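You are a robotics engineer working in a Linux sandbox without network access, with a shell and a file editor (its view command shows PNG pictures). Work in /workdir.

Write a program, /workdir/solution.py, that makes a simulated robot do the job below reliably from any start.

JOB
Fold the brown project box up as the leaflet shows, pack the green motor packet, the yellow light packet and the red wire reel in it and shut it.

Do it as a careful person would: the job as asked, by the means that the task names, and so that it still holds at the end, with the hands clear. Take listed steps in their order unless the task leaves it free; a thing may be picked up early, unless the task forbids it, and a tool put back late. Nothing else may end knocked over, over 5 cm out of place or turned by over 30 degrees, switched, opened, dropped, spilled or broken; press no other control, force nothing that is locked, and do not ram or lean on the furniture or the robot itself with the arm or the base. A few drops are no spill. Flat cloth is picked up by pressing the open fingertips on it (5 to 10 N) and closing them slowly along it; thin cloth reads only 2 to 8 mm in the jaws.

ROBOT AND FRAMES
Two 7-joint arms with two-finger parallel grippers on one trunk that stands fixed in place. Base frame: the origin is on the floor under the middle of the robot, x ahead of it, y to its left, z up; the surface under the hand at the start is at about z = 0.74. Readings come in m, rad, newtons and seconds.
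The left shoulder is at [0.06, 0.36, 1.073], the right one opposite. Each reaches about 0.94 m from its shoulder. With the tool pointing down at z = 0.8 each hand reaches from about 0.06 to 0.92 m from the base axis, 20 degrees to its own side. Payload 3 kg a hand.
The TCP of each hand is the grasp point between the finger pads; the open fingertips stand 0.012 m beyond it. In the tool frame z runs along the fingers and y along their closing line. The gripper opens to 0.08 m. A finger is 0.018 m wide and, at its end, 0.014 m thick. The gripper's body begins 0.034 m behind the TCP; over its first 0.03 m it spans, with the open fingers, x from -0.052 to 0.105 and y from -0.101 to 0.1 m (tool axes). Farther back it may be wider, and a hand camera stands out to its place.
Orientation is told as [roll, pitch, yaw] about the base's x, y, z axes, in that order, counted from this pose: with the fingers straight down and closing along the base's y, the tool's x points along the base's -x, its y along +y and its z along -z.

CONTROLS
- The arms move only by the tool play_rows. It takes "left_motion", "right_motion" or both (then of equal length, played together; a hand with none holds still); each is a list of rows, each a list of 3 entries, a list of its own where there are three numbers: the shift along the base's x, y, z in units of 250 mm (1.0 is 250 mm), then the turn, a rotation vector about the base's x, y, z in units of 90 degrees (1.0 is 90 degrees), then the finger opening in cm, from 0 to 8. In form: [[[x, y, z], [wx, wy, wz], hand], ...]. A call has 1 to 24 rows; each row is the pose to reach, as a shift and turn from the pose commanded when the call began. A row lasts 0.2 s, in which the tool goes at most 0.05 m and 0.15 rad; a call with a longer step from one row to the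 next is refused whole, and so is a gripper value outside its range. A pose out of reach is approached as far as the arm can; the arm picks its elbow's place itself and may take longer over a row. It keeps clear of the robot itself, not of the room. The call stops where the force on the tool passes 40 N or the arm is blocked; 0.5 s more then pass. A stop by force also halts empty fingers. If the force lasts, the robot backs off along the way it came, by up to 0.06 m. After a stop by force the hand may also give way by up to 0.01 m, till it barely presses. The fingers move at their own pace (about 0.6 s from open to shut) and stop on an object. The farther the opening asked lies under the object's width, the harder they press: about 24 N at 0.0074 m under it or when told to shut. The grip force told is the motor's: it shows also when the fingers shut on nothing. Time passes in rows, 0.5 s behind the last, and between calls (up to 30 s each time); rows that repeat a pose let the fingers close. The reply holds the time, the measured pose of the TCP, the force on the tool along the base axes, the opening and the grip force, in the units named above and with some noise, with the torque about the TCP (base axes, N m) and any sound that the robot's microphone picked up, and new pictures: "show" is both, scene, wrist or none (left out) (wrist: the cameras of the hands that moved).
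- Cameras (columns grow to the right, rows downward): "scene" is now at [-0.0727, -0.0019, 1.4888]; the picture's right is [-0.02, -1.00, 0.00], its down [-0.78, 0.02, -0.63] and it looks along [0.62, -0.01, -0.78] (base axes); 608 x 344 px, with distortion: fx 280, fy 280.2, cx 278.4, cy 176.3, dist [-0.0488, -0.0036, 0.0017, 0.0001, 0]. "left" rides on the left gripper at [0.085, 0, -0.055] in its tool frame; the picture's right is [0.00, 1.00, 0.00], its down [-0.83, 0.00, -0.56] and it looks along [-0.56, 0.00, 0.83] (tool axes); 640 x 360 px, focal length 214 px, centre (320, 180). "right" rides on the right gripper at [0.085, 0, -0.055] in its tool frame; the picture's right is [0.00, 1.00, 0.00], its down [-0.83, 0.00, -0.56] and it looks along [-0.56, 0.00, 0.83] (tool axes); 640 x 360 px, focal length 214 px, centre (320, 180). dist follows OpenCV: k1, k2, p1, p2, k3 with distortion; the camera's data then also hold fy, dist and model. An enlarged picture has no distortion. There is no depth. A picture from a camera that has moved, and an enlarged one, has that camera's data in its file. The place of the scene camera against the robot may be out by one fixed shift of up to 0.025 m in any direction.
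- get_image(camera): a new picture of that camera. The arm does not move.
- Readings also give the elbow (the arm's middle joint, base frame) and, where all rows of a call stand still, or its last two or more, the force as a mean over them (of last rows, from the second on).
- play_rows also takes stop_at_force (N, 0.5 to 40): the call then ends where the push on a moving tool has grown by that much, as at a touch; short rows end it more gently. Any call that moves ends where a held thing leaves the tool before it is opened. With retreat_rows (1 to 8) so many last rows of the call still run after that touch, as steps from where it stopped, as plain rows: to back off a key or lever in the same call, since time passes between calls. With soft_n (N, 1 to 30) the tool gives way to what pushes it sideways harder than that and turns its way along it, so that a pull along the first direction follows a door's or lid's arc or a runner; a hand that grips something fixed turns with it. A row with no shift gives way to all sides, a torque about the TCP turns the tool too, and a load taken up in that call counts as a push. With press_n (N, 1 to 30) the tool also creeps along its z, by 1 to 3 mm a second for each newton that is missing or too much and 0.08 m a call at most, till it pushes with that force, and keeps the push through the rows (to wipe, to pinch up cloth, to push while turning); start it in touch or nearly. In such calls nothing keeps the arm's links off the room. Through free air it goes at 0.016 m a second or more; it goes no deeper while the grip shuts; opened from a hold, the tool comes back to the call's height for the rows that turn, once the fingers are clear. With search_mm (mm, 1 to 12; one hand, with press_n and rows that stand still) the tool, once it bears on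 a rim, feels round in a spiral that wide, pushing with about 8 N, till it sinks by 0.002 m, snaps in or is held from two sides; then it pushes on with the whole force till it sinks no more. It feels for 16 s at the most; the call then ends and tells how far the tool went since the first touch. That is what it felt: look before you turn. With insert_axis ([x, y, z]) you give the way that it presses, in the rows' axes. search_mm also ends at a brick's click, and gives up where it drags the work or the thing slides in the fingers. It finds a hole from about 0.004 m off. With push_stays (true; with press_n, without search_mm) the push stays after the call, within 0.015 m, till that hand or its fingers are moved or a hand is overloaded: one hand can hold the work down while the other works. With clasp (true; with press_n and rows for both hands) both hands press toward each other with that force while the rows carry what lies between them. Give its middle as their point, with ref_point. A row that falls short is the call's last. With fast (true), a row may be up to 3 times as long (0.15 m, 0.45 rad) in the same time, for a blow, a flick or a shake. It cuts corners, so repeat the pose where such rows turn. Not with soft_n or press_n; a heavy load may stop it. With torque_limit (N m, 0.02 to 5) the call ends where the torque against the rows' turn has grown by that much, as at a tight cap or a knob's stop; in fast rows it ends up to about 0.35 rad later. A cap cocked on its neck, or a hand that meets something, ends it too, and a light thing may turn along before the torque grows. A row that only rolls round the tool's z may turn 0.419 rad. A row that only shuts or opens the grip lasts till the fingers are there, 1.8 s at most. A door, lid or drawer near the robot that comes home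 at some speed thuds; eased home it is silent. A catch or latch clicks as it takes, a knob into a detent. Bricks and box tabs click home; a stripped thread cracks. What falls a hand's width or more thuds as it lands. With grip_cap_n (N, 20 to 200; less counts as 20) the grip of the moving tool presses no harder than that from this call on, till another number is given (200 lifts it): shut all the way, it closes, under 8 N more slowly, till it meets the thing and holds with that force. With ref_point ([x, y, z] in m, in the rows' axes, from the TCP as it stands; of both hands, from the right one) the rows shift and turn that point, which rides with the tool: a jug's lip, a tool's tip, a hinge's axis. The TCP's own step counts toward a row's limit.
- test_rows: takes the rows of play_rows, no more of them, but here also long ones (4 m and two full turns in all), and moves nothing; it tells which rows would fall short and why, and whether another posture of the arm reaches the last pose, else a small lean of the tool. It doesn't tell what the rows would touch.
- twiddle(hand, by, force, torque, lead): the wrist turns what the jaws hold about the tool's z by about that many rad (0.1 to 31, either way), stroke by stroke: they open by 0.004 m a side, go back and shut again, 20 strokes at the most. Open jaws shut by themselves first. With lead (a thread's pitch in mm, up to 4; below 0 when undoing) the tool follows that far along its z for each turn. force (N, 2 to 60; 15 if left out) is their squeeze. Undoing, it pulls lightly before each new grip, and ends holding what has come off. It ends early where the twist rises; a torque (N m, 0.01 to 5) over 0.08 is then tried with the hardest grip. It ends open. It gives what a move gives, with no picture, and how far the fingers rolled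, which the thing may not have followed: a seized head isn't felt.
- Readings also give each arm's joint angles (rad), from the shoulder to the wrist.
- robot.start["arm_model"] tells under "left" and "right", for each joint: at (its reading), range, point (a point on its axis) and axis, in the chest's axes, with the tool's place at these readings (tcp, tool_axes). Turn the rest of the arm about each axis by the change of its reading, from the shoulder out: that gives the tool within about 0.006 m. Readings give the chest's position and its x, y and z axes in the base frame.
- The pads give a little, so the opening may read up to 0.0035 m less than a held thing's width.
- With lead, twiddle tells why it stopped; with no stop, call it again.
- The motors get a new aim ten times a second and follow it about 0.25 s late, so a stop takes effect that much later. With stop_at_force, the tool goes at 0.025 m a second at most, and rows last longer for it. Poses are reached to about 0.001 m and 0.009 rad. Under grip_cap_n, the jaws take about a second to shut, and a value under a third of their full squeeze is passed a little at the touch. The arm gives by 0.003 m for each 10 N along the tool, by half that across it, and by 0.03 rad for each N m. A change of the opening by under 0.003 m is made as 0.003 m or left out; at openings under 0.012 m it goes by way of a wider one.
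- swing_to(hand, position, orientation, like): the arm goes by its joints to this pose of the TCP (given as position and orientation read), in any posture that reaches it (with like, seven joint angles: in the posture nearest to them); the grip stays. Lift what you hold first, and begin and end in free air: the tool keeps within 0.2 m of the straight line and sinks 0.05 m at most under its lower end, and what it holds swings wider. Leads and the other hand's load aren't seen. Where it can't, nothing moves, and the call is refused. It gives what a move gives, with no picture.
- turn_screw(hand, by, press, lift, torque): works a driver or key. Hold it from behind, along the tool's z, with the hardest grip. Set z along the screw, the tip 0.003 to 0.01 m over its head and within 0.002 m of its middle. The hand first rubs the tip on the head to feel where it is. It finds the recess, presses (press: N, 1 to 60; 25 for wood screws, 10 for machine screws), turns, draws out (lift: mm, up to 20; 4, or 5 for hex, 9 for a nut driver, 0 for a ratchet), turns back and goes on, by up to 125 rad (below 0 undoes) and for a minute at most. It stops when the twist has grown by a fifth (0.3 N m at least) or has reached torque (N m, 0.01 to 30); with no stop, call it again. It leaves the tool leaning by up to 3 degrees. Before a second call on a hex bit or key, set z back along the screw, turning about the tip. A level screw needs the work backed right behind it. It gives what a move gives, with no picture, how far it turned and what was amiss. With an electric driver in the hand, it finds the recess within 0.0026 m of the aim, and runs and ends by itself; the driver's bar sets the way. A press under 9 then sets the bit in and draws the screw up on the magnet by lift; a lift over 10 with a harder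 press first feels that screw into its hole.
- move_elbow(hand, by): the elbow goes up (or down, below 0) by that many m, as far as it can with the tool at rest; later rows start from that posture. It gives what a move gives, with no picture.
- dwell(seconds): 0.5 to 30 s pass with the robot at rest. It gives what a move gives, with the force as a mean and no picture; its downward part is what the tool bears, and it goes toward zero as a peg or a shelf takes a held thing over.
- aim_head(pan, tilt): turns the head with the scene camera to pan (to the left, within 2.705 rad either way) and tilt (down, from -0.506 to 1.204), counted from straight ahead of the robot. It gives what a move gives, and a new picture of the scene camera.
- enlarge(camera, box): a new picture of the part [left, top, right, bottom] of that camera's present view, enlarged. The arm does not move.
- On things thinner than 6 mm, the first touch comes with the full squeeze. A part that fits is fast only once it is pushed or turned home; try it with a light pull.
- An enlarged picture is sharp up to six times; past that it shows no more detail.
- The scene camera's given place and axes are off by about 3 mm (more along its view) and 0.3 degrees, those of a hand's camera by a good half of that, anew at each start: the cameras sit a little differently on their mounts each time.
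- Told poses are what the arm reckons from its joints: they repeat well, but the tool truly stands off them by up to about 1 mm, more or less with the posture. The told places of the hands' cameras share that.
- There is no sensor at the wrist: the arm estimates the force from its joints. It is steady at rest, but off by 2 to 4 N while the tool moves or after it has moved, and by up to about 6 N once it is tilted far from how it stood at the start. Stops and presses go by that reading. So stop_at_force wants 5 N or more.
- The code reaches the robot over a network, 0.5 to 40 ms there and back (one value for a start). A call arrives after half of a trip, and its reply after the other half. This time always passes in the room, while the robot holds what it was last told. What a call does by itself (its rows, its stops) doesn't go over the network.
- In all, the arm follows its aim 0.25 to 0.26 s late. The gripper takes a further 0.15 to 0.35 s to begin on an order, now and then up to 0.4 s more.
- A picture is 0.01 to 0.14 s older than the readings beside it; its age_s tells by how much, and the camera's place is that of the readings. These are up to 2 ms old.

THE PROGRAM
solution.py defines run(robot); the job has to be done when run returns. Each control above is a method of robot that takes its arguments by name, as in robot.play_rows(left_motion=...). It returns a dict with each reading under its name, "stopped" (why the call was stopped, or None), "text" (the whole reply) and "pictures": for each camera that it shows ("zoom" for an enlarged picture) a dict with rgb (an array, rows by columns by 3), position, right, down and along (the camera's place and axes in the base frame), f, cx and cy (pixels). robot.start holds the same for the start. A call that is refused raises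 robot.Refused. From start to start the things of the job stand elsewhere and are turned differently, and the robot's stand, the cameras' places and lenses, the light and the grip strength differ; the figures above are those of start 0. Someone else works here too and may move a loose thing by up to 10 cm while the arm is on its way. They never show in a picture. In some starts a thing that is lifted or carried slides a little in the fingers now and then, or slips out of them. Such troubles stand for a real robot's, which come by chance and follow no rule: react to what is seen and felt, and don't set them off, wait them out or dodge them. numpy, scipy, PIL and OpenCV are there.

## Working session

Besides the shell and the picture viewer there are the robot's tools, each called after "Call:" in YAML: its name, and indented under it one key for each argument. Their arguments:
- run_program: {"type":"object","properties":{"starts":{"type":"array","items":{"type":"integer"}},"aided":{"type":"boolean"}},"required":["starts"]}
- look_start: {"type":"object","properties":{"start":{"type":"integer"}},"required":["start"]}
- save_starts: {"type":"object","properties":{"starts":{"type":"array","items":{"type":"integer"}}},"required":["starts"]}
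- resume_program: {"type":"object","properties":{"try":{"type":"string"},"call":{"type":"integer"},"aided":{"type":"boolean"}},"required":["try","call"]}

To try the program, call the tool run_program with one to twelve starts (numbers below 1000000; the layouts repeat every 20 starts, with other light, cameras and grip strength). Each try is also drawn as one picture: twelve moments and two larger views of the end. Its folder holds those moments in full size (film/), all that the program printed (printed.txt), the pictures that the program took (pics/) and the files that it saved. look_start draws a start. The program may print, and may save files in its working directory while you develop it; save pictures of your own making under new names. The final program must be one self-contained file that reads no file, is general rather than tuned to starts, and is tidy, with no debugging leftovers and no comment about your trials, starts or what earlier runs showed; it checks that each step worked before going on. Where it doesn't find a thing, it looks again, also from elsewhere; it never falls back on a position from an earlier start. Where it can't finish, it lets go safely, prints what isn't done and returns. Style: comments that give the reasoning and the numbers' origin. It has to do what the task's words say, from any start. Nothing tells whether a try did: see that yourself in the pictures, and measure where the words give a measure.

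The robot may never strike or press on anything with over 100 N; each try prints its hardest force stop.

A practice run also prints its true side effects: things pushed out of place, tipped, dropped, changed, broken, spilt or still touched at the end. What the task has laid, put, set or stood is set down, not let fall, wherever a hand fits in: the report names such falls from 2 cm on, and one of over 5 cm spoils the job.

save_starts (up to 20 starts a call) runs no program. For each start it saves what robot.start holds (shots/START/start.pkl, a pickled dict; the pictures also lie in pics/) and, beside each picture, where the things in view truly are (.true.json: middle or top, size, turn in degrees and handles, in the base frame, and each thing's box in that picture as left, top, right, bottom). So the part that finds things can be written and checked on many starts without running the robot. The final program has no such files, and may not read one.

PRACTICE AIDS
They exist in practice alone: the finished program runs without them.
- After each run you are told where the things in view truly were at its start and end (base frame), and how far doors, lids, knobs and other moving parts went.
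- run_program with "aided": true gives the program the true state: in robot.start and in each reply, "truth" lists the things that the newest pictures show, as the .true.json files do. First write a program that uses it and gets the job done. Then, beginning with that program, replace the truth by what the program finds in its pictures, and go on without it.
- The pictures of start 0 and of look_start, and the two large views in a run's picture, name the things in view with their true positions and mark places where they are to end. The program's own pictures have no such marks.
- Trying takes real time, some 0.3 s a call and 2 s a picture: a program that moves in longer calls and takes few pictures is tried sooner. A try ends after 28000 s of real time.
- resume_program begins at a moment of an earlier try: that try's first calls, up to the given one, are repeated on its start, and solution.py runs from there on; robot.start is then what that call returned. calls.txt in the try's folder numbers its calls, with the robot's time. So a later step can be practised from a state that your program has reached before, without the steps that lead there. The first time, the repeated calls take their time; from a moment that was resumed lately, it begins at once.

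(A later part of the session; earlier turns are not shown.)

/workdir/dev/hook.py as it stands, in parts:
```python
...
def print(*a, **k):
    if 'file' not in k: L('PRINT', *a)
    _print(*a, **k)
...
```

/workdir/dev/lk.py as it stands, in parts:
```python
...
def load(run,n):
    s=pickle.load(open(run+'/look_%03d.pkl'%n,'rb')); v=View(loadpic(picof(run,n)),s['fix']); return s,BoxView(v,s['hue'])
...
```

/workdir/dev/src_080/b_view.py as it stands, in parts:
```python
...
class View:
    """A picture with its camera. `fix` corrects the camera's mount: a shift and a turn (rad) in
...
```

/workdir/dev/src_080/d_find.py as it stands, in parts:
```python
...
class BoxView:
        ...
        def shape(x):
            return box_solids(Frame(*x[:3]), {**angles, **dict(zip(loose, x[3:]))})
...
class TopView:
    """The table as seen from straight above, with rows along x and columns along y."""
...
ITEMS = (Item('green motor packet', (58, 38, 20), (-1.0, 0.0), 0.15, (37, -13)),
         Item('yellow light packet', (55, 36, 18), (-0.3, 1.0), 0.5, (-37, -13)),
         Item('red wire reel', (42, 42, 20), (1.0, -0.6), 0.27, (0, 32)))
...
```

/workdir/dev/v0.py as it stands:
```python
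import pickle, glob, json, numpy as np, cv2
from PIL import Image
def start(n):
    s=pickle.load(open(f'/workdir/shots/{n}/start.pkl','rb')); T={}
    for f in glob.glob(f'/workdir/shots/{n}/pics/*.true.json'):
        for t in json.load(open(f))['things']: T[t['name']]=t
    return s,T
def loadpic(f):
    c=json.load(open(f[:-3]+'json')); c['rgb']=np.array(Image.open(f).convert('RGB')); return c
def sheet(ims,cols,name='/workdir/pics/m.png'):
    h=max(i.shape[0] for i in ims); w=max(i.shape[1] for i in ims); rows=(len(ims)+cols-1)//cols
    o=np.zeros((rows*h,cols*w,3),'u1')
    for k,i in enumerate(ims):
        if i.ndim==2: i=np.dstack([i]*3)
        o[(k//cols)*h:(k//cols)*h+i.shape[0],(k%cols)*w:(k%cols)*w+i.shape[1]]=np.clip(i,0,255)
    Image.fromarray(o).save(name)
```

```bash
cd /workdir; cat dev/hook.py; cat dev/v5.py; ls shots/0 shots/0/pics; cat shots/0/pics/000_left.true.json | head -60
```

```text
# ================= development hook (not part of the final program)
import pickle, zlib, base64, os
np.set_printoptions(precision=1, suppress=True, linewidth=250)
OURS = ['brown project box'] + [i.name for i in ITEMS]
class Dev: n = 0; truth = {}; fresh = set(); log = open('log.txt', 'w'); t = 0; job = None; frm = None
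def L(*a): print('#%d t%.0f' % (Dev.n, Dev.t), *a, file=Dev.log, flush=True)
def tname(n): return 'brown project box ' + n.replace('near wing', 'left lid wing').replace('far wing', 'right lid wing').replace('near ', 'left ').replace('far ', 'right ').replace('flap', 'lid flap')
def ab(n): return {'floor': 'FL', 'flap': 'Fp', 'lid': 'Li', 'far wing': 'fW', 'near wing': 'nW'}.get(n) or ''.join(w[0] if w in ('near', 'far') else w[0].upper() for w in n.split())
def tangles(): return {n: Dev.truth[tname(n)]['now'] for n in PANELS if tname(n) in Dev.truth}
def tbox():
    b = Dev.truth.get('brown project box')
    return b and Frame(b['centre'][0] * 1000, b['centre'][1] * 1000, b['yaw'])
def note(r):
    Dev.t = r.get('time_s', Dev.t); Dev.fresh = set()
    for t in r.get('truth') or []:
        old = Dev.truth.get(t['name'])
        if old and t['name'] in OURS and np.linalg.norm(np.subtract(t['centre'], old['centre'])) > .02 and min(np.linalg.norm(np.subtract(t['centre'], Dev.job.arms.readings[h + '_position'])) for h in SIDE) > .05 and 'inside' not in t['name']:
            L('MOVED', t['name'], old['centre'], t['centre'])
        Dev.truth[t['name']] = t; Dev.fresh.add(t['name'])
_call = Arms.call
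def call(self, control, **a):
    r = _call(self, control, **a); Dev.n += 1; note(r)
    if r.get('stopped'): L('STOP', r['stopped'][:110], hands())
    for l in r['text'].split('\n'):
        if l.startswith('heard'): L(l[:100])
    if control == 'play_rows':
        for l in r['text'].split('\n'):
            if not re.match(r'(left_|right_|chest|head|time_s|heard|stopped|truth|(left|right) joints allow|played|nothing|stops so far)', l) and l.strip(): L('TEXT', l[:300])
    if VERBOSE and control in ('play_rows', 'dwell'): L('   ', hands(), angs(), joints(self) if VERBOSE > 1 else '')
    return r
Arms.call = call
_play = Arms.play
def joints(self): return ' '.join('%s[%s] e%s' % (h[0], I(np.degrees(self.readings[h + '_joint angles'])), I(1000 * np.array(self.readings[h + '_elbow']))) for h in SIDE)
def play(self, ways, **k):
    try: return _play(self, ways, **k)
    except Upset as u:
        if 'short' in str(u):
            L('SHORT', hands(), 'lag', [I(self.lag(h)) for h in ways], joints(self))
            try: L('TEST', self.robot.test_rows(**{h + '_motion': [[[0, 0, 0], [0, 0, 0], self.aim[h].o / 10]] for h in ways})['text'][:400]); Dev.n += 1
            except Exception as e: L('TEST', e)
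        raise
Arms.play = play
I = lambda v: ','.join('%d' % round(x) for x in v)
def hands():
    j = Dev.job; F = tbox() or j.box
    return ' '.join('%s %s o%.0f F%s' % (h[0], I(F.local(j.arms.pose(h).p)), j.arms.pose(h).o, I(np.array(j.arms.readings[h + '_contact_force']) @ F.R)) for h in SIDE)
def angs(): return ' '.join('%s%.0f' % (ab(n), a) for n, a in tangles().items() if abs(a) > 1.5 and not (n in Dev.job.locked and abs(a - 90) < 3.5))
def err():
    j = Dev.job; T = tbox()
    return 'box %s y%.1f' % (I(j.box.c[:2]), j.box.yaw) + (' e%s %.1f' % (T.local(j.box.c)[:2], wrap(j.box.yaw - T.yaw)) + (' TILT%g' % Dev.truth['brown project box']['tilt'] if Dev.truth['brown project box']['tilt'] else '') if T else '')
_place = BoxView.place
def place(self, frame, angles, loose, reaches):
    r = _place(self, frame, angles, loose, reaches); Dev.share = r[1]; Dev.mis = self.misfit(r[0], angles, 4); return r
BoxView.place = place
_look = Bench.look
def look(self, *creases):
    self.follow(); before = dict(box=(*self.box.c[:2], self.box.yaw), angles=dict(self.angles), loose=self.loose(), creases=creases, fix=self.fix['scene'], hue=self.table_hue, held=bool(self.held))
    try: _look(self, *creases)
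    finally:
        T = tangles(); B = tbox()
        pickle.dump(dict(before, truth=T, tbox=B and (*B.c[:2], B.yaw)), open('look_%03d.pkl' % Dev.n, 'wb'))
        L('look', err(), 'sh%.2f mis%.0f' % (Dev.share, Dev.mis), ' '.join('%s=%.0f/%s' % (ab(n), self.angles.get(n, 0), '%.0f' % T[n] if n in T else '?') for n in creases), '|', angs() if creases else '')
Bench.look = look
_align = align
def align(views, *a, **k):
    x, s = _align(views, *a, **k)
    if len(views) > 3: L('calib', (100 * s).round(), x[3:6], x[6:9] * 1000, x[9:12], x[15:18])
    return x, s
_find = find_item
def find_item(view, item, near, within, floor=0.0):
    f = _find(view, item, near, within, floor); t = Dev.truth.get(item.name)
    L('find', item.name.split()[0], 'f%.0f' % view.picture['f'], f and '%s y%.0f h%d' % (I(f.frame.c[:2]), f.frame.yaw, f.size[2]), t and f and 'e%s %.0f' % (f.frame.c[:2] - np.array(t['centre'][:2]) * 1000, wrap(2 * (f.frame.yaw - t['yaw'])) / 2), t and 'z%.0f t%g' % (t['centre'][2] * 1000 - 740, t['tilt']))
    return f
Job.find_item = staticmethod(find_item)
_edge = Folder.press_edge
def press_edge(self, *a):
    f = _edge(self, *a); L('edge felt %.1f' % f, hands()); return f
Folder.press_edge = press_edge
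_print = print
def print(*a, **k):
    if 'file' not in k: L('PRINT', *a)
    _print(*a, **k)
_drift = drift
def drift(*a):
    d = _drift(*a); j = Dev.job; t = Dev.truth.get(j.load[1].name); L('drift %.1f' % d, t and 'hang %.1f' % (j.arms.pose(j.load[0]).p[2] - 1000 * t['foot_top_z'][0])); return d
def freeze(j):
    fr = lambda F: F and (*F.c[:2], F.yaw)
    return dict(n=Dev.n, t=Dev.t, fix=j.fix, hue=j.table_hue, box=fr(j.box), angles=j.angles, locked=j.locked, work=fr(j.work), edge=j.edge, room=None if j.room is None else np.clip(j.room, -100, 100).astype('i1'),
                found={i.name: (fr(f.frame), f.size) for i, f in j.found.items() if f}, held=j.held and (*j.held[:2], tuple(j.held[2]), fr(j.held[3])), aim={h: tuple(q) for h, q in j.arms.aim.items()}, clicks=j.arms.clicks,
                scene=j.scene and {k: v for k, v in j.scene.picture.items() if k != 'rgb'}, truth=Dev.truth)
def thaw(j, s):
    Dev.n = s['n']; Dev.truth = s['truth']; j.fix = s['fix']; j.table_hue = s['hue']; j.box = Frame(*s['box']); j.angles = s['angles']; j.locked = s['locked']; j.work = Frame(*s['work']); j.edge = s['edge']; j.room = s['room'].astype(float)
    j.found = {i: Found(Frame(*s['found'][i.name][0]), s['found'][i.name][1]) for i in ITEMS if i.name in s['found']}
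    j.held = s['held'] and (*s['held'][:2], Pose(*s['held'][2]), Frame(*s['held'][3])); j.arms.aim = {h: Pose(*q) for h, q in s['aim'].items()}; j.arms.clicks = s['clicks']
    j.scene = View(dict(s['scene'], rgb=np.full((344, 608, 3), 99, 'u1')), j.fix['scene']); j.top = TopView(j.scene)
_attempt = Bench.attempt
def attempt(self, what, *a, **k):
    if Dev.job is None:
        Dev.job = self; note(self.arms.readings)
        if STATES and self.arms.readings['time_s'] > 0:
            ss = [(pickle.loads(zlib.decompress(base64.b64decode(s))), w) for s, w in STATES]
            s, Dev.frm = min(ss, key=lambda sw: sum(np.linalg.norm(sw[0]['aim'][h][0] - self.arms.pose(h).p) for h in SIDE) + abs(sw[0].get('t', Dev.t) - Dev.t))
            thaw(self, s)
    if Dev.frm and Dev.frm not in what: return
    Dev.frm = None
    open('state_%03d_%s.b64' % (Dev.n, what.replace(' ', '_')), 'wb').write(base64.b64encode(zlib.compress(pickle.dumps(freeze(self)))))
    if UNTIL and UNTIL in what: L('END', err(), angs()); raise StopIteration
    L('==', what, joints(self.arms) if VERBOSE else ''); _attempt(self, what, *a, **k)
    if 'things' in what: L('work', I(self.work.c[:2]), 'edge', self.edge, err())
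Bench.attempt = attempt
_run = run
def run(robot):
    try: _run(robot)
    except StopIteration: return
    Dev.job.box_view(Dev.job.box, 60); B = tbox()
    L('FINAL', err(), angs(), B and [(I(B.local(np.array(t['centre']) * 1000)), t['tilt']) for t in [Dev.truth.get(i.name) for i in ITEMS] if t])
# offline survey on the 20 saved starts: edge, work place, room
exec(open('/workdir/dev/v0.py').read())
exec(''.join(open(f).read() for f in sorted(glob.glob('/workdir/src/?_*.py'))))
ims=[]
for n in range(20):
    s,T=start(n); v=View(s['pictures']['scene'],np.zeros(6))
    class R: start=s
    j=Job(R); b=T['brown project box']; top=TopView(v); F,_=top.box({},np.array([550,0,740.]))
    x,ok=align([(v,v.brown,lambda x:np.r_[x[3]*v.axes[:,2],0,0,0])],lambda x:box_solids(Frame(*x[:3]),{}),[*F.c[:2],F.yaw,0],[30,30,10,15],[15,10,8],.12)
    j.box=Frame(*x[:3]); e=x[:2]-np.array(b['centre'][:2])*1e3
    j.find_box=j.calibrate=lambda:0; j.picture=lambda c:v; j.spot=lambda it:Found(Frame(*(np.array(T[it.name]['centre'][:2])*1e3+e),0),it.size)
    j.survey(0); lf=T.get('box leaflet',dict(centre=[0,0],yaw=0))
    print(n,'edge',j.edge,'work',j.work.c[:2],'box',j.box.c[:2].round(),round(j.box.yaw),'e',e.round(),'leaflet',(np.array(lf['centre'][:2])*1e3).round(),lf['yaw'])
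    im=np.clip(np.dstack([(j.room>0)*60+j.room*.7,j.top.bare*120,j.top.cover(j.work,{})*200]),0,255)[::-1,::-1].astype('u1').copy(); cv2.putText(im,str(n),(5,20),0,.7,(255,255,255),2); ims.append(im)
sheet(ims,5)
shots/0:
pics
start.pkl

shots/0/pics:
000_left.json
000_left.png
000_left.true.json
000_right.json
000_right.png
000_right.true.json
000_scene.json
000_scene.png
000_scene.true.json
{"time_s": 0.0, "things": [{"name": "brown project box", "centre": [0.541, 0.001, 0.741], "size": [0.178, 0.113, 0.003], "yaw": -74.0, "tilt": 0, "foot_top_z": [0.74, 0.743], "box": [0, 36, 171, 155]}, {"name": "green motor packet", "centre": [0.624, 0.235, 0.75], "size": [0.058, 0.038, 0.02], "yaw": -130.0, "tilt": 0, "foot_top_z": [0.74, 0.76], "box": [241, 138, 287, 180]}, {"name": "brown project box inside", "top": [0.542, 0.002, 0.743], "size": [0.151, 0.076], "yaw": -74.0}, {"name": "yellow light packet", "centre": [0.434, 0.17, 0.749], "size": [0.055, 0.036, 0.018], "yaw": 28.0, "tilt": 0, "foot_top_z": [0.74, 0.758], "box": [153, 0, 213, 41]}, {"name": "red wire reel", "centre": [0.583, -0.242, 0.75], "size": [0.042, 0.042, 0.02], "yaw": 102.0, "tilt": 0, "foot_top_z": [0.74, 0.76]}, {"name": "brown project box right back ear", "centre": [0.646, -0.083, 0.741], "handles": [[0.662, -0.074, 0.741]], "moves": "turns", "axis": [0.28, -0.96, 0.0], "pivot": [0.622, -0.091, 0.741], "now": 0.0, "shut_open": [90.0, 0.0], "box": [54, 154, 99, 182]}, {"name": "brown project box right side", "centre": [0.571, -0.105, 0.741], "moves": "turns", "axis": [-0.96, -0.28, 0.0], "pivot": [0.565, -0.084, 0.741], "now": 0.0, "shut_open": [90.0, 0.0], "box": [0, 83, 74, 160]}, {"name": "deck spacer", "centre": [0.586, 0.52, 0.766], "size": [0.013, 0.013, 0.036], "yaw": 90.0, "tilt": 0, "foot_top_z":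 [0.748, 0.784], "box": [447, 133, 470, 152]}, {"name": "brass thumb nut", "centre": [0.526, 0.52, 0.754], "size": [0.021, 0.021, 0.013], "yaw": 90.0, "tilt": 0, "foot_top_z": [0.748, 0.761], "box": [461, 87, 482, 105]}, {"name": "brown project box right lid wing", "centre": [0.716, -0.052, 0.741], "handles": [[0.729, -0.061, 0.741]], "moves": "turns", "axis": [-0.96, -0.28, 0.0], "pivot": [0.709, -0.038, 0.741], "now": 0.0, "shut_open": [90.0, 0.0], "box": [99, 179, 140, 216]}, {"name": "brown project box left back ear", "centre": [0.585, 0.129, 0.741], "handles": [[0.604, 0.125, 0.741]], "moves": "turns", "axis": [0.28, -0.96, 0.0], "pivot": [0.561, 0.123, 0.741], "now": 0.0, "shut_open": [90.0, 0.0], "box": [171, 116, 207, 152]}, {"name": "brown project box right front ear", "centre": [0.494, -0.127, 0.741], "handles": [[0.473, -0.129, 0.741]], "moves": "turns", "axis": [-0.28, 0.96, 0.0], "pivot": [0.52, -0.12, 0.741], "now": -0.0, "shut_open": [90.0, 0.0]}, {"name": "rover battery", "centre": [0.466, 0.527, 0.755], "size": [0.05, 0.014, 0.014], "yaw": -90.0, "tilt": 0, "foot_top_z": [0.748, 0.762], "box": [472, 34, 524, 49]}, {"name": "brown project box left lid wing", "centre": [0.661, 0.14, 0.741], "handles": [[0.667, 0.154, 0.741]], "moves": "turns", "axis": [0.96, 0.28, 0.0], "pivot": [0.663, 0.124, 0.741], "now": 0.0, "shut_open": [90.0, 0.0], "box": [188, 154, 232, 197]}, {"name": "brown project box left side", "centre": [0.51, 0.108, 0.741], "moves": "turns", "axis": [0.96, 0.28, 0.0], "pivot": [0.516, 0.087, 0.741], "now": 0.0, "shut_open": [90.0, 0.0], "box": [111, 26, 195, 123]}, {"name": "deck spacer", "centre": [0.586, 0.57, 0.766], "size": [0.013, 0.013, 0.036], "yaw": 90.0, "tilt": 0, "foot_top_z": [0.748, 0.784], "box": [481, 133, 507, 152]}]}
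```

```bash
cd /workdir; cat dev/v0.py; cat > dev/c1.py <<'E'
exec(open('/workdir/dev/v0.py').read())
exec(''.join(open(f).read() for f in sorted(glob.glob('/workdir/src/?_*.py'))))
import os
np.set_printoptions(precision=2,suppress=True,linewidth=200)
R={}
for n in sorted(map(int,os.listdir('/workdir/shots'))):
    s,T=start(n)
    for cam in ('scene','left','right'):
        v=View(s['pictures'][cam],np.zeros(6))
        t=json.load(open('/workdir/shots/%d/pics/000_%s.true.json'%(n,cam)))['things']
        if cam=='scene': th=TopView(v).table_hue; 
        else:
            h=v.hue[:200].reshape(-1,2); th=np.median(h,0)
            for _ in range(6): th=h[np.linalg.norm(h-th,axis=1)<.07].mean(0)
        like=np.linalg.norm(v.hue-th,axis=2)<.07
        R.setdefault((cam!='scene','table'),[]).append((n,cam,*th,np.median(v.light[like]),np.percentile(v.rgb[like].max(1),90)))
        for it in ITEMS:
            b=[x for x in t if x['name']==it.name and 'box' in x]
            if not b: continue
            l,tp,r,bt=b[0]['box']
            if min(l,tp)<2 or r>v.light.shape[1]-2 or bt>v.light.shape[0]-2: continue
            m=6*(cam=='scene')
            h=(v.hue[max(tp-m,0):bt+m,max(l-m,0):r+m]).reshape(-1,2); ti=(h-th)@np.array(it.tint); k=ti>=np.percentile(ti,90 if m else 70)
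            R.setdefault((cam!='scene',it.name),[]).append((n,cam,*(np.median(h[k],0)-th),np.median(ti[k]),np.median(h[k]@np.array(it.tint))))
for k,v in R.items():
    a=np.array([x[2:] for x in v]); print(k,len(a)); print('  min',a.min(0),'5%',np.percentile(a,5,0),'med',np.median(a,0),'95%',np.percentile(a,95,0),'max',a.max(0))
E
python3 dev/c1.py
```

```text
import pickle, glob, json, numpy as np, cv2
from PIL import Image
def start(n):
    s=pickle.load(open(f'/workdir/shots/{n}/start.pkl','rb')); T={}
    for f in glob.glob(f'/workdir/shots/{n}/pics/*.true.json'):
        for t in json.load(open(f))['things']: T[t['name']]=t
    return s,T
def loadpic(f):
    c=json.load(open(f[:-3]+'json')); c['rgb']=np.array(Image.open(f).convert('RGB')); return c
def sheet(ims,cols,name='/workdir/pics/m.png'):
    h=max(i.shape[0] for i in ims); w=max(i.shape[1] for i in ims); rows=(len(ims)+cols-1)//cols
    o=np.zeros((rows*h,cols*w,3),'u1')
    for k,i in enumerate(ims):
        if i.ndim==2: i=np.dstack([i]*3)
        o[(k//cols)*h:(k//cols)*h+i.shape[0],(k%cols)*w:(k%cols)*w+i.shape[1]]=np.clip(i,0,255)
    Image.fromarray(o).save(name)
(False, 'table') 60
  min [  0.01   0.13   4.54 114.  ] 5% [  0.03   0.14   4.72 129.95] med [  0.07   0.17   4.82 151.5 ] 95% [  0.1    0.2    4.96 180.15] max [  0.12   0.21   5.02 195.  ]
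(False, 'green motor packet') 60
  min [-0.68  0.16  0.48  0.38] 5% [-0.64  0.18  0.49  0.41] med [-0.55  0.2   0.55  0.47] 95% [-0.49  0.22  0.64  0.59] max [-0.48  0.24  0.68  0.67]
(False, 'yellow light packet') 60
  min [0.22 0.7  0.63 0.75] 5% [0.23 0.7  0.63 0.77] med [0.24 0.74 0.67 0.81] 95% [0.24 0.78 0.7  0.86] max [0.25 0.82 0.74 0.89]
(False, 'red wire reel') 60
  min [ 0.43 -0.05  0.46  0.44] 5% [ 0.49 -0.04  0.5   0.51] med [ 0.64 -0.01  0.64  0.61] 95% [0.81 0.02 0.81 0.79] max [0.88 0.06 0.85 0.81]
(True, 'table') 120
  min [ -0.45  -0.11   4.59 116.  ] 5% [  0.03   0.13   4.7  129.85] med [  0.07   0.16   4.83 148.  ] 95% [  0.11   0.21   4.98 177.1 ] max [  0.36   0.35   5.14 197.  ]
(True, 'green motor packet') 48
  min [-0.73  0.16  0.43  0.37] 5% [-0.7   0.18  0.48  0.4 ] med [-0.59  0.22  0.59  0.53] 95% [-0.48  0.25  0.7   0.65] max [-0.43  0.28  0.73  1.18]
(True, 'red wire reel') 45
  min [ 0.6  -0.02  0.6   0.6 ] 5% [ 0.71 -0.01  0.7   0.68] med [0.97 0.02 0.95 0.93] 95% [1.17 0.05 1.15 1.14] max [1.26 0.05 1.24 1.23]
(True, 'yellow light packet') 84
  min [0.24 0.73 0.65 0.73] 5% [0.25 0.76 0.68 0.81] med [0.26 0.85 0.77 0.91] 95% [0.28 0.92 0.83 1.  ] max [0.28 0.96 0.87 1.11]
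```

```bash
cd /workdir; grep -n "find\|PRINT" runs/084_start11/log.txt | sed -n 1,80p | cut -c1-150; ls runs/084_start11/pics/*right.png | tr '\n' ' '
```

```text
1:#0 t0 == find the blank and the things l[2,-7,1,137,0,50,3] e104,357,1397 r[24,2,4,117,0,61,28] e141,-317,1387
10:#17 t20 find green f828 376,314 y58 h20 e[-0.7 -1.3] -3 z10 t0
12:#19 t21 find yellow f828 495,262 y6 h18 e[-2.  -1.3] 3 z9 t0
14:#21 t23 find red f828 387,-191 y20 h20 e[-1.7 -0.2] 71 z10 t0
17:#22 t23 find green f1070 378,314 y59 h20 e[ 0.9 -0.6] -2 z10 t0
18:#23 t23 find yellow f1155 497,263 y5 h18 e[-0.  -0.4] 2 z9 t0
19:#24 t23 find yellow f1155 497,263 y5 h18 e[-0.4 -0.3] 2 z9 t0
22:#27 t29 find yellow f214 497,263 y4 h18 e[ 0.1 -0.1] 1 z9 t0
32:#36 t42 find red f1037 390,-190 y21 h20 e[0.5 0.6] 72 z10 t0
33:#37 t42 find red f1039 390,-190 y22 h20 e[0.5 0.5] 73 z10 t0
36:#40 t48 find red f214 388,-192 y19 h20 e[-1.  -1.2] 70 z10 t0
46:#50 t64 find green f1070 378,314 y59 h20 e[ 1.  -0.8] -2 z10 t0
47:#51 t64 find yellow f1166 512,306 y133 h18 e[-0.3 -0.8] -2 z9 t0
48:#52 t64 find red f1040 429,-303 y9 h20 e[0.1 0.2] -75 z10 t0
161:#153 t312 find green f1070 378,314 y58 h20 e[ 0.8 -0.9] -3 z10 t0
162:#154 t312 find green f1070 378,314 y59 h20 e[ 0.8 -0.6] -2 z10 t0
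165:#157 t318 find green f214 378,314 y61 h20 e[ 0.6 -1.2] 0 z10 t0
179:#176 t346 find yellow f1166 None None z9 t0
181:#178 t348 find yellow f838 None None z9 t0
182:#179 t348 find yellow f846 511,306 y131 h18 e[-0.5 -1.1] -4 z9 t0
183:#180 t348 find yellow f1166 512,306 y134 h18 e[-0.1 -0.6] -1 z9 t0
186:#183 t352 find yellow f214 512,308 y136 h18 e[-0.3  0.9] 1 z9 t0
198:#196 t371 find red f1047 432,-305 y10 h20 e[ 2.8 -1.7] -74 z10 t0
201:#199 t373 find green f1148 533,-204 y88 h20 e[ 0.6 -0.8] -2 z10 t0
202:#200 t373 find yellow f1076 441,-205 y90 h18 e[ 2.1 -0.8] -0 z9 t0
203:#201 t373 find red f1047 429,-303 y11 h20 e[-0.1 -0. ] -73 z10 t0
268:#267 t567 find green f1148 533,-204 y88 h20 e[ 0.8 -0.7] -2 z10 t0
269:#268 t567 find green f1148 533,-203 y87 h20 e[ 0.7 -0.4] -3 z10 t0
272:#271 t572 find green f214 None None z10 t0
274:#273 t575 find green f1148 533,-204 y87 h20 e[ 0.7 -0.7] -3 z10 t0
276:#275 t578 find green f214 None None z10 t0
278:#277 t581 find green f1148 533,-203 y87 h20 e[ 0.7 -0.2] -3 z10 t0
280:#279 t584 find green f214 None None z10 t0
282:#281 t586 find green f1148 533,-203 y87 h20 e[ 0.8 -0.3] -3 z10 t0
284:#283 t589 find green f214 None None z10 t0
286:#285 t592 find green f1148 533,-203 y87 h20 e[ 1.  -0.1] -3 z10 t0
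287:#285 t592 PRINT While trying to pack the green motor packet: the hand does not see the green motor packet.
294:#294 t600 find green f1148 533,-204 y87 h20 e[ 0.7 -0.9] -3 z10 t0
295:#295 t600 find green f1148 533,-204 y87 h20 e[ 0.7 -0.8] -3 z10 t0
298:#298 t604 find green f214 None None z10 t0
300:#300 t607 find green f1148 533,-203 y87 h20 e[ 0.6 -0.2] -3 z10 t0
302:#302 t610 find green f214 None None z10 t0
304:#304 t613 find green f1148 533,-203 y87 h20 e[ 0.9 -0.2] -3 z10 t0
306:#306 t616 find green f214 None None z10 t0
308:#308 t619 find green f1148 533,-203 y87 h20 e[ 0.7 -0.3] -3 z10 t0
310:#310 t621 find green f214 None None z10 t0
312:#312 t624 find green f1148 533,-203 y87 h20 e[ 0.6 -0.3] -3 z10 t0
313:#312 t624 PRINT While trying to pack the green motor packet: the hand does not see the green motor packet.
322:#327 t641 find green f1148 533,-204 y87 h20 e[ 0.6 -0.7] -3 z10 t0
323:#328 t641 find green f1148 533,-203 y87 h20 e[ 0.7 -0.4] -3 z10 t0
326:#331 t645 find green f214 None None z10 t0
328:#333 t648 find green f1148 533,-204 y87 h20 e[ 0.6 -0.7] -3 z10 t0
330:#335 t651 find green f214 None None z10 t0
332:#337 t654 find green f1148 533,-204 y88 h20 e[ 0.7 -0.6] -2 z10 t0
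334:#339 t656 find green f214 None None z10 t0
336:#341 t660 find green f1148 532,-204 y87 h20 e[ 0.4 -0.6] -3 z10 t0
338:#343 t662 find green f214 None None z10 t0
340:#345 t665 find green f1148 533,-204 y87 h20 e[ 0.8 -0.5] -3 z10 t0
341:#345 t665 PRINT While trying to pack the green motor packet: the hand does not see the green motor packet.
348:#354 t674 find green f1148 533,-203 y87 h20 e[ 0.8 -0.5] -3 z10 t0
349:#355 t674 find green f1148 532,-204 y87 h20 e[ 0.5 -0.6] -3 z10 t0
352:#358 t678 find green f214 None None z10 t0
354:#360 t681 find green f1148 533,-204 y87 h20 e[ 0.6 -0.7] -3 z10 t0
356:#362 t683 find green f214 None None z10 t0
358:#364 t686 find green f1148 533,-203 y87 h20 e[ 0.8 -0.2] -3 z10 t0
360:#366 t689 find green f214 None None z10 t0
362:#368 t692 find green f1148 533,-203 y87 h20 e[ 0.7 -0.1] -3 z10 t0
364:#370 t695 find green f214 None None z10 t0
366:#372 t698 find green f1148 533,-203 y87 h20 e[ 0.6 -0.5] -3 z10 t0
367:#372 t698 PRINT While trying to pack the green motor packet: the hand does not see the green motor packet.
374:#381 t706 find green f1148 533,-204 y88 h20 e[ 0.7 -0.7] -2 z10 t0
375:#382 t706 find green f1148 533,-204 y87 h20 e[ 0.6 -0.6] -3 z10 t0
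378:#385 t710 find green f214 None None z10 t0
380:#387 t714 find green f1148 533,-204 y87 h20 e[ 0.6 -0.6] -3 z10 t0
382:#389 t716 find green f214 None None z10 t0
384:#391 t719 find green f1148 533,-203 y87 h20 e[ 0.7 -0.3] -3 z10 t0
386:#393 t722 find green f214 None None z10 t0
388:#395 t726 find green f1148 533,-203 y87 h20 e[ 0.6 -0.4] -3 z10 t0
390:#397 t729 find green f214 None None z10 t0
392:#399 t732 find green f1148 533,-203 y87 h20 e[ 0.7 -0.4] -3 z10 t0
runs/084_start11/pics/000_right.png runs/084_start11/pics/008_right.png runs/084_start11/pics/013_right.png runs/084_start11/pics/047_right.png runs/084_start11/pics/314_right.png runs/084_start11/pics/319_right.png runs/084_start11/pics/323_right.png runs/084_start11/pics/327_right.png runs/084_start11/pics/342_right.png runs/084_start11/pics/346_right.png runs/084_start11/pics/350_right.png runs/084_start11/pics/354_right.png runs/084_start11/pics/376_right.png runs/084_start11/pics/380_right.png runs/084_start11/pics/384_right.png runs/084_start11/pics/388_right.png runs/084_start11/pics/404_right.png runs/084_start11/pics/408_right.png runs/084_start11/pics/412_right.png runs/084_start11/pics/416_right.png runs/084_start11/pics/431_right.png runs/084_start11/pics/435_right.png runs/084_start11/pics/439_right.png runs/084_start11/pics/443_right.png 
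```

View /workdir/runs/084_start11/pics/314_right.png

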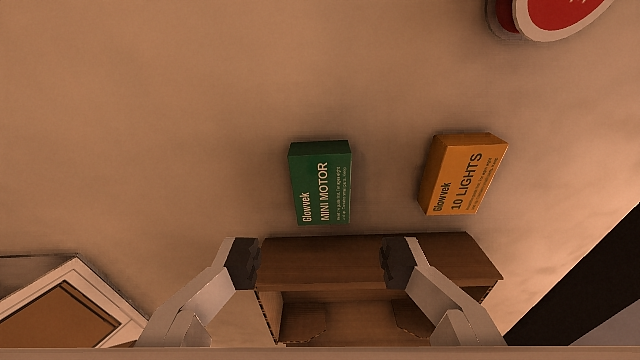

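View /workdir/runs/084_start12/pics/046_left.png

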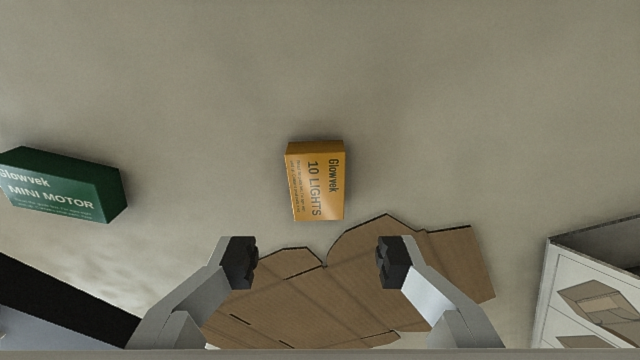

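```bash
cd /workdir; cat > dev/c2.py <<'E'
exec(open('/workdir/dev/v0.py').read())
exec(''.join(open(f).read() for f in sorted(glob.glob('/workdir/src/?_*.py'))))
import os
np.set_printoptions(precision=2,suppress=True,linewidth=200)
rows=[]
for n in sorted(map(int,os.listdir('/workdir/shots'))):
    s,T=start(n)
    for cam in ('left','right'):
        v=View(s['pictures'][cam],np.zeros(6))
        h=v.hue[:200].reshape(-1,2); th=np.median(h,0)
        for _ in range(6): th=h[np.linalg.norm(h-th,axis=1)<.07].mean(0)
        g=np.median(v.hue[352:358,200:440].reshape(-1,2),0)
        rows.append((np.linalg.norm(g-[0.02,0.04]),n,cam,th,g))
rows.sort(key=lambda r:-r[0])
for r in rows[:14]: print(r[1:])
print(np.median([r[4] for r in rows],0))
ims=[start(r[1])[0]['pictures'][r[2]]['rgb'][::2,::2] for r in rows[:12]]
sheet(ims,4)
for f in sorted(glob.glob('runs/084_start11/pics/*right.png'))[:6]:
    v=View(loadpic(f),np.zeros(6)); print(f,np.median(v.hue[352:358,200:440].reshape(-1,2),0),np.median(v.hue[:100].reshape(-1,2),0))
E
python3 dev/c2.py
```

```text
(1029, 'left', array([-0.45, -0.11], dtype=float32), array([-0.45, -0.16], dtype=float32))
(11, 'right', array([0.36, 0.35], dtype=float32), array([0.3 , 0.21], dtype=float32))
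(12, 'right', array([0.06, 0.17], dtype=float32), array([0.13, 0.23], dtype=float32))
(9, 'right', array([0.07, 0.18], dtype=float32), array([0.13, 0.22], dtype=float32))
(13, 'right', array([0.11, 0.21], dtype=float32), array([0.12, 0.17], dtype=float32))
(1021, 'right', array([0.14, 0.22], dtype=float32), array([0.12, 0.16], dtype=float32))
(1008, 'right', array([0.12, 0.21], dtype=float32), array([0.11, 0.16], dtype=float32))
(1021, 'left', array([0.11, 0.2 ], dtype=float32), array([0.1 , 0.16], dtype=float32))
(1, 'left', array([0.1 , 0.22], dtype=float32), array([0.1 , 0.15], dtype=float32))
(1, 'right', array([0.11, 0.2 ], dtype=float32), array([0.11, 0.15], dtype=float32))
(1024, 'right', array([0.1, 0.2], dtype=float32), array([0.1 , 0.15], dtype=float32))
(1011, 'right', array([0.07, 0.24], dtype=float32), array([0.05, 0.17], dtype=float32))
(16, 'right', array([0.11, 0.2 ], dtype=float32), array([0.08, 0.14], dtype=float32))
(1035, 'right', array([0.08, 0.22], dtype=float32), array([0.06, 0.15], dtype=float32))
[0.05 0.1 ]
runs/084_start11/pics/000_right.png [0.3  0.21] [0.36 0.35]
runs/084_start11/pics/008_right.png [0.35 0.3 ] [0.36 0.34]
runs/084_start11/pics/013_right.png [0.3  0.22] [0.36 0.34]
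runs/084_start11/pics/047_right.png [0.35 0.29] [0.36 0.34]
runs/084_start11/pics/314_right.png [0.34 0.29] [0.35 0.34]
runs/084_start11/pics/319_right.png [0.34 0.29] [0.35 0.34]
```

View /workdir/pics/m.png

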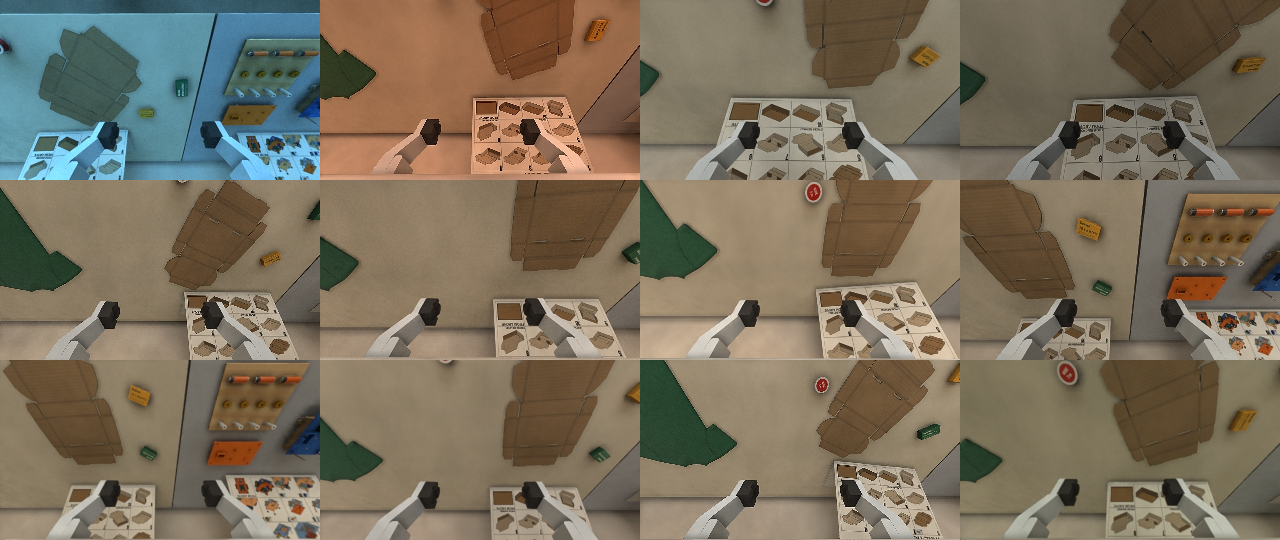

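```bash
cd /workdir; W=230 dev/lg 084 12 0 330 | grep -v "^#[0-9]* t[0-9]*    " | cut -c1-200 | head -120; ls runs/084_start12/pics/*scene.png runs/084_start12/pics/*left.png | xargs -n1 basename | tr '\n' ' '
```

```text
#0 t0 == find the blank and the things l[-11,-34,5,161,3,52,-9] e-44,334,1381 r[28,18,5,108,-2,54,33] e211,-273,1349
#14 t18 calib [100.  94.  95.  89.  90. 100.] [-14.4   3.7  -2.6] [ 1.5 -0.5  0.6] [ 2.3  1.5 -0.9] [-0.4 -1.6  1.5]
#17 t20 find green f847 376,331 y13 h20 e[-1.2 -1.2] 3 z10 t0
#19 t22 find yellow f847 586,303 y60 h18 e[-1.3 -1.5] -6 z9 t0
#21 t24 find red f847 459,-102 y0 h20 e[-0.6 -0.1] 68 z10 t0
#21 t24 work 468,-104 edge 284.0 box 451,109 y-84.3 e[ 0.6 -0.5] -0.3
#21 t24 == clear the table round the blank l[13,-21,-19,154,-9,46,-89] e28,395,1396 r[25,-23,-31,154,-16,47,-84] e26,-423,1392
#22 t24 find green f1091 380,333 y12 h20 e[2.6 0.5] 2 z10 t0
#23 t24 find green f1098 380,333 y12 h20 e[2.6 0.5] 2 z10 t0
#26 t29 find green f214 378,332 y10 h20 e[1.5 0.1] 0 z10 t0
#32 t40 STOP row 7 (left hand): changed by as much as was asked  l -271,9,4 o37 F0,0,0 r 507,-55,230 o80 F0,0,2
#35 t42 find yellow f1249 588,304 y62 h18 e[ 1.1 -0.7] -4 z9 t0
#36 t42 find yellow f1249 588,304 y63 h18 e[ 1.2 -0.8] -3 z9 t0
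#39 t48 find yellow f214 None None z9 t0
#41 t50 find yellow f1249 588,304 y63 h18 e[ 1.1 -0.7] -3 z9 t0
#43 t53 find yellow f214 None None z9 t0
#45 t55 find yellow f1249 588,304 y63 h18 e[ 1.2 -0.7] -3 z9 t0
#47 t58 find yellow f214 None None z9 t0
#49 t60 find yellow f1249 588,304 y63 h18 e[ 1.4 -0.7] -3 z9 t0
#51 t63 find yellow f214 None None z9 t0
#53 t66 find yellow f1249 588,304 y63 h18 e[ 1.2 -0.7] -3 z9 t0
#53 t66 ! clear the table round the blank: the hand does not see the yellow light packet.
#59 t73 look box 451,109 y-84.4 e[ 0.6 -0.4] -0.4 sh1.00 mis0  | 
#60 t73 find green f1146 433,381 y132 h20 e[1.6 0.1] -3 z10 t0
#61 t73 find yellow f1249 588,305 y63 h18 e[ 1.2 -0.4] -3 z9 t0
#62 t73 find yellow f1253 588,304 y62 h18 e[ 1.  -0.9] -4 z9 t0
#65 t77 find yellow f214 None None z9 t0
#67 t80 find yellow f1249 588,305 y63 h18 e[ 1.3 -0.4] -3 z9 t0
#69 t82 find yellow f214 None None z9 t0
#71 t85 find yellow f1253 588,304 y62 h18 e[ 1.2 -0.9] -4 z9 t0
#73 t87 find yellow f214 None None z9 t0
#75 t90 find yellow f1249 588,304 y63 h18 e[ 1.2 -0.7] -3 z9 t0
#77 t92 find yellow f214 None None z9 t0
#79 t95 find yellow f1249 588,304 y63 h18 e[ 1.3 -0.6] -3 z9 t0
#79 t95 ! clear the table round the blank: the hand does not see the yellow light packet.
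#85 t101 look box 451,109 y-84.4 e[ 0.6 -0.4] -0.4 sh1.00 mis0  | 
#86 t101 find green f1138 433,381 y132 h20 e[1.6 0.2] -3 z10 t0
#87 t101 find yellow f1249 588,305 y63 h18 e[ 1.2 -0.5] -3 z9 t0
#88 t101 find yellow f1253 588,304 y63 h18 e[ 1.2 -0.8] -3 z9 t0
#91 t106 find yellow f214 None None z9 t0
#93 t109 find yellow f1249 588,304 y62 h18 e[ 1.3 -0.7] -4 z9 t0
#95 t111 find yellow f214 None None z9 t0
#97 t114 find yellow f1249 588,304 y63 h18 e[ 1.2 -0.6] -3 z9 t0
#99 t116 find yellow f214 None None z9 t0
#101 t120 find yellow f1249 588,304 y62 h18 e[ 1.3 -0.7] -4 z9 t0
#103 t122 find yellow f214 588,303 y66 h18 e[ 1.2 -2.5] -0 z9 t0
#109 t133 STOP row 7 (left hand): changed by as much as was asked  l -232,187,4 o34 F-1,-1,0 r 507,-54,230 o80 F1,0,1
#112 t136 find red f1080 459,-101 y0 h20 e[-0.8  0.8] 68 z10 t0
#113 t136 find red f1080 459,-101 y-0 h20 e[-0.8  0.7] 68 z10 t0
#116 t142 find red f214 459,-102 y-0 h20 e[-0.8  0.3] 68 z10 t0
#122 t152 STOP row 7 (right hand): changed by as much as was asked  l -288,29,230 o80 F0,0,-1 r 440,-37,5 o40 F0,-1,3
#126 t158 find green f1138 None None z10 t0
#128 t160 find green f847 None None z10 t0
#129 t160 find green f874 None None z10 t0
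#130 t160 find green f793 None None z10 t0
#131 t160 find green f981 None None z10 t0
#132 t160 find green f1001 None None z10 t0
#133 t160 find green f928 None None z10 t0
#134 t160 find green f732 None None z10 t0
#135 t160 find green f754 None None z10 t0
#136 t160 find green f677 None None z10 t0
#136 t160 ! clear the table round the blank: the green motor packet is not to be seen.
#142 t166 look box 451,109 y-84.4 e[ 0.6 -0.4] -0.4 sh1.00 mis0  | 
#144 t168 find green f847 431,378 y127 h20 e[-0.2 -2.5] -8 z10 t0
#145 t168 find yellow f1273 612,353 y5 h18 e[-0.4 -7.7] 50 z9 t0
#146 t168 find red f1007 462,-333 y10 h20 e[ 1.8 -1.4] -57 z10 t0
#148 t170 find green f1138 433,381 y130 h20 e[ 2.2 -0.1] -5 z10 t0
#149 t170 find yellow f1274 612,354 y6 h18 e[ 0.2 -7.3] 51 z9 t0
#150 t170 find red f1007 462,-333 y10 h20 e[ 1.7 -1.3] -57 z10 t0
#150 t170 == turn the blank l[-61,-33,56,152,35,53,-122] e54,209,1363 r[35,-26,-42,153,-22,48,-79] e24,-452,1384
#151 t170 look box 451,109 y-84.4 e[ 0.6 -0.4] -0.4 sh1.00 mis0  | 
#153 t174 look box 451,110 y-84.3 e[ 0.4 -0.4] -0.3 sh0.72 mis558  | 
#155 t181 MOVED brown project box [0.451, 0.109, 0.742] [0.425, -0.064, 0.744]
#156 t185 MOVED brown project box [0.425, -0.064, 0.744] [0.468, -0.104, 0.744]
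#171 t208 look box 468,-104 y-0.1 e[0.4 0.1] -0.1 sh0.87 mis139  | 
#171 t208 == fold the far side l[-61,16,73,153,-35,27,-47] e181,416,1371 r[-88,15,83,156,-36,26,-63] e144,-451,1375
#173 t211 look box 468,-105 y-0.2 e[ 0.3 -1.2] -0.2 sh0.73 mis715  | 
#175 t213 look box 468,-105 y-0.2 e[ 0.4 -1.4] -0.2 sh0.74 mis733  | 
#177 t219 edge felt 0.0 l 2,102,6 o80 F-4,4,23 r 144,33,5 o0 F9,-1,2
#189 t249 look box 466,-106 y-0.8 e[ 0.4 -1.4] 0.2 sh0.66 mis755 fS=88/88 | fS88 fFE-12 fBE-12
#189 t249 == fold the near side l[-9,46,37,129,-49,6,-25] e338,354,1244 r[-89,13,83,157,-32,25,-66] e143,-440,1378
#191 t255 edge felt 0.0 l 2,103,6 o80 F-1,2,22 r -144,36,3 o0 F-10,-3,5
#203 t284 look box 473,-105 y0.2 e[ 0.5 -1.4] 0.2 sh0.69 mis600 nS=90/89 | nS89 nFE-14 nBE-14 fS88 fFE-12 fBE-12
#203 t284 == fold the near front ear l[-9,46,37,129,-49,6,-24] e338,353,1244 r[-86,15,81,156,-35,26,-64] e147,-448,1375
#216 t310 look box 473,-106 y0.4 e[ 0.6 -1.5] 0.4 sh0.70 mis603 nFE=90/91 | nS89 nFE91 nBE-14 fS88 fFE-12 fBE-12
#216 t310 == fold the far front ear l[-9,46,37,129,-49,6,-24] e338,353,1244 r[-86,15,81,156,-35,26,-64] e147,-448,1375
#229 t338 look box 472,-106 y0.3 e[ 0.3 -1.7] 0.3 sh0.68 mis609 fFE=109/91 | nS89 nFE91 nBE-14 fS88 fFE91 fBE-12
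#229 t338 == raise the front wall l[-9,46,37,129,-49,6,-24] e338,353,1244 r[-86,14,80,156,-33,25,-65] e147,-442,1377
#232 t342 look box 471,-104 y0.5 e[ 0.6 -0.9] 0.5 sh0.70 mis707  | 
#234 t344 look box 471,-104 y0.5 e[ 1.  -0.1] 0.5 sh0.65 mis702  | 
#235 t349 MOVED red wire reel [0.46, -0.332, 0.75] [0.373, -0.354, 0.75]
#237 t352 edge felt 1.4 l 0,22,6 o80 F-4,8,20 r 2,-159,1 o0 F-1,-12,1
#245 t375 look box 472,-103 y0.6 e[0.4 0.5] -0.4 sh0.68 mis709 FW=44/50 | FW50 nS89 nFE91 nBE-14 fS87 fFE91 fBE-12
#245 t375 == lock the front wall l[4,49,36,118,-46,16,-18] e338,292,1230 r[-90,29,82,153,-56,36,-49] e141,-526,1342
#248 t379 look box 471,-103 y0.8 e[ 1.3 -0.1] -0.2 sh0.63 mis701  | 
#250 t382 look box 471,-103 y0.7 e[ 0.4 -0.1] -0.3 sh0.64 mis845  | 
#257 t401 heard: click, click
#260 t406 == fold the near back ear l[-29,45,45,139,-49,3,-35] e321,439,1253 r[-16,27,39,130,-12,50,31] e268,-366,1325
#262 t410 look box 467,-103 y0.6 e[ 0.4 -0.5] -0.4 sh0.71 mis294  | 
#264 t413 look box 468,-103 y0.5 e[ 0.9 -0.7] -0.5 TILT1 sh0.69 mis361  | 
#277 t443 look box 470,-102 y0.2 e[ 1.6 -0.3] 0.2 sh0.82 mis70 nBE=84/91 | nBE91 fBE-12
#277 t443 == fold the far back ear l[-61,15,73,153,-35,26,-47] e181,416,1371 r[-51,47,55,147,-36,7,-60] e277,-523,1255
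#290 t471 look box 469,-102 y0.5 e[ 1.1 -0.4] -0.5 sh0.85 mis78 fBE=93/91 | nBE91 fBE91
#290 t471 == bring the things round to the front l[-59,14,71,153,-32,26,-49] e180,407,1373 r[-52,47,55,147,-36,7,-60] e277,-523,1255
#292 t473 find green f1146 433,381 y132 h20 e[1.6 0. ] -3 z10 t0
#293 t473 find green f1138 433,381 y132 h20 e[1.7 0.2] -3 z10 t0
#296 t479 find green f214 432,380 y135 h20 e[ 1.4 -0.5] -0 z10 t0
#303 t487 drift 0.0 hang 4.0
#305 t492 STOP row 10 (left hand): changed by as much as was asked  l 38,-123,4 o37 F-1,1,2 r -23,-297,230 o80 F-2,-1,2
#309 t498 find yellow f1265 None None z9 t0
#311 t500 find yellow f808 None None z9 t0
#312 t500 find yellow f845 612,361 y129 h18 e[ 0.5 -0.4] -6 z9 t0
#313 t500 find yellow f1273 613,360 y131 h18 e[ 0.7 -0.5] -4 z9 t0
#316 t504 find yellow f214 613,361 y135 h18 e[ 1.3 -0.2] -0 z9 t0
#323 t512 drift 0.0 hang 3.3
#329 t523 find red f1007 372,-354 y0 h20 e[-0.8  0.5] -66 z10 t0
#331 t525 look box 468,-103 y0.4 e[ 0.3 -0.6] -0.6 sh0.99 mis0  | 
#332 t525 find green f1084 508,-223 y86 h20 e[-0.7 -0.1] -4 z10 t0
#333 t525 find yellow f1011 417,-224 y88 h18 e[ 0.7 -0.5] -2 z9 t0
#334 t525 find red f926 372,-353 y1 h20 e[-0.7  0.7] -65 z10 t0
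000_left.png 000_scene.png 002_scene.png 007_left.png 012_left.png 017_scene.png 030_left.png 046_left.png 051_left.png 056_left.png 061_left.png 068_scene.png 076_left.png 081_left.png 086_left.png 091_left.png 099_scene.png 107_left.png 112_left.png 117_left.png 121_left.png 164_scene.png 337_left.png 343_left.png 345_left.png 358_left.png 364_left.png 366_left.png 
```

```bash
cd /workdir; cat > dev/c3.py <<'E'
exec(open('/workdir/dev/v0.py').read())
exec(''.join(open(f).read() for f in sorted(glob.glob('/workdir/src/?_*.py'))))
np.set_printoptions(precision=2,suppress=True,linewidth=200)
v=View(loadpic('runs/084_start12/pics/046_left.png'),np.zeros(6))
th=np.median(v.hue[:100].reshape(-1,2),0); print(th)
t=(v.hue-th)@np.array([-.3,1]); print(t[140:226:6,284:350:5]); print(v.light[140:226:12,284:350:5])
# all hand pictures that look at an item
ims=[]
for f in sorted(glob.glob('runs/08[04]_*/pics/*_left.png')+glob.glob('runs/08[04]_*/pics/*_right.png')+glob.glob('runs/077_*/pics/*_right.png')):
    p=loadpic(f)
    if abs(p['position'][2]-.74-.129)<.004 and 'start11' not in f and not ('start12' in f and 50<int(f.split('/')[-1][:3])<120): ims.append(p['rgb'][120:240,260:380])
print(len(ims)); sheet(ims,12)
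E
python3 dev/c3.py
```

```text
[0.03 0.15]
[[-0.    0.01  0.03  0.07  0.08  0.13  0.14  0.22  0.28  0.32  0.28  0.33  0.05  0.02]
 [-0.01  0.76  0.73  0.78  0.78  0.78  0.77  0.73  0.74  0.74  0.75  0.76  0.23  0.05]
 [ 0.09  0.86  0.92  0.87  0.91  0.88  0.94  0.96  0.92  0.88  0.83  0.76  0.5   0.04]
 [ 0.17  0.32  0.27  0.31  0.45  0.61  0.77  0.81  0.83  0.72  0.63  0.73  0.56  0.04]
 [ 0.09  0.3   0.15  0.15  0.31  0.35  0.54  0.64  0.76  0.57  0.47  0.63  0.51  0.05]
 [ 0.    0.35  0.17  0.1   0.17  0.21  0.25  0.42  0.61  0.64  0.44  0.7   0.49  0.04]
 [-0.    0.33  0.23  0.1   0.11  0.13  0.25  0.38  0.45  0.4   0.34  0.65  0.43  0.04]
 [-0.02  0.22  0.24  0.15  0.11  0.04  0.13  0.26  0.34  0.3   0.3   0.57  0.4   0.03]
 [-0.02  0.13  0.29  0.22  0.15  0.08  0.02  0.13  0.3   0.27  0.2   0.47  0.36  0.01]
 [-0.01  0.1   0.32  0.27  0.23  0.11  0.01  0.07  0.22  0.31  0.39  0.47  0.36  0.03]
 [-0.01  0.    0.37  0.28  0.25  0.22  0.03  0.04  0.13  0.25  0.36  0.43  0.23  0.  ]
 [-0.01 -0.01  0.38  0.36  0.29  0.28  0.17  0.03  0.09  0.16  0.29  0.38  0.14 -0.  ]
 [-0.02 -0.01  0.27  0.4   0.36  0.31  0.12  0.09  0.1   0.1   0.2   0.36  0.1  -0.  ]
 [-0.02 -0.02  0.16  0.44  0.39  0.34  0.29  0.24  0.15  0.09  0.11  0.25  0.04 -0.02]
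 [-0.01 -0.02 -0.01 -0.02 -0.02 -0.02 -0.02 -0.01 -0.01 -0.02 -0.01 -0.01 -0.02 -0.01]]
[[4.74 4.55 4.36 4.33 4.25 4.15 4.04 3.94 3.87 3.84 3.79 3.81 4.45 4.55]
 [4.62 4.11 4.1  4.13 4.11 4.11 4.11 4.16 4.25 4.3  4.33 4.48 4.51 4.23]
 [4.55 4.86 5.02 4.82 4.85 4.   3.86 4.64 4.61 4.7  4.7  4.68 4.53 4.26]
 [4.7  4.8  4.9  5.02 5.13 5.05 4.87 4.81 4.77 4.28 4.65 4.67 4.52 4.32]
 [4.76 4.92 4.85 4.95 5.03 5.16 4.99 5.06 4.9  4.54 4.31 4.77 4.43 4.35]
 [4.81 4.73 4.78 4.85 4.91 4.95 5.12 5.17 5.09 4.94 4.85 4.78 4.45 4.57]
 [4.92 4.81 4.84 4.75 4.81 4.83 4.98 4.93 5.12 5.12 4.97 4.83 4.7  4.78]
 [4.96 4.91 4.91 4.88 4.84 4.84 4.86 4.82 4.79 4.8  4.81 4.8  4.83 4.76]]
95
```

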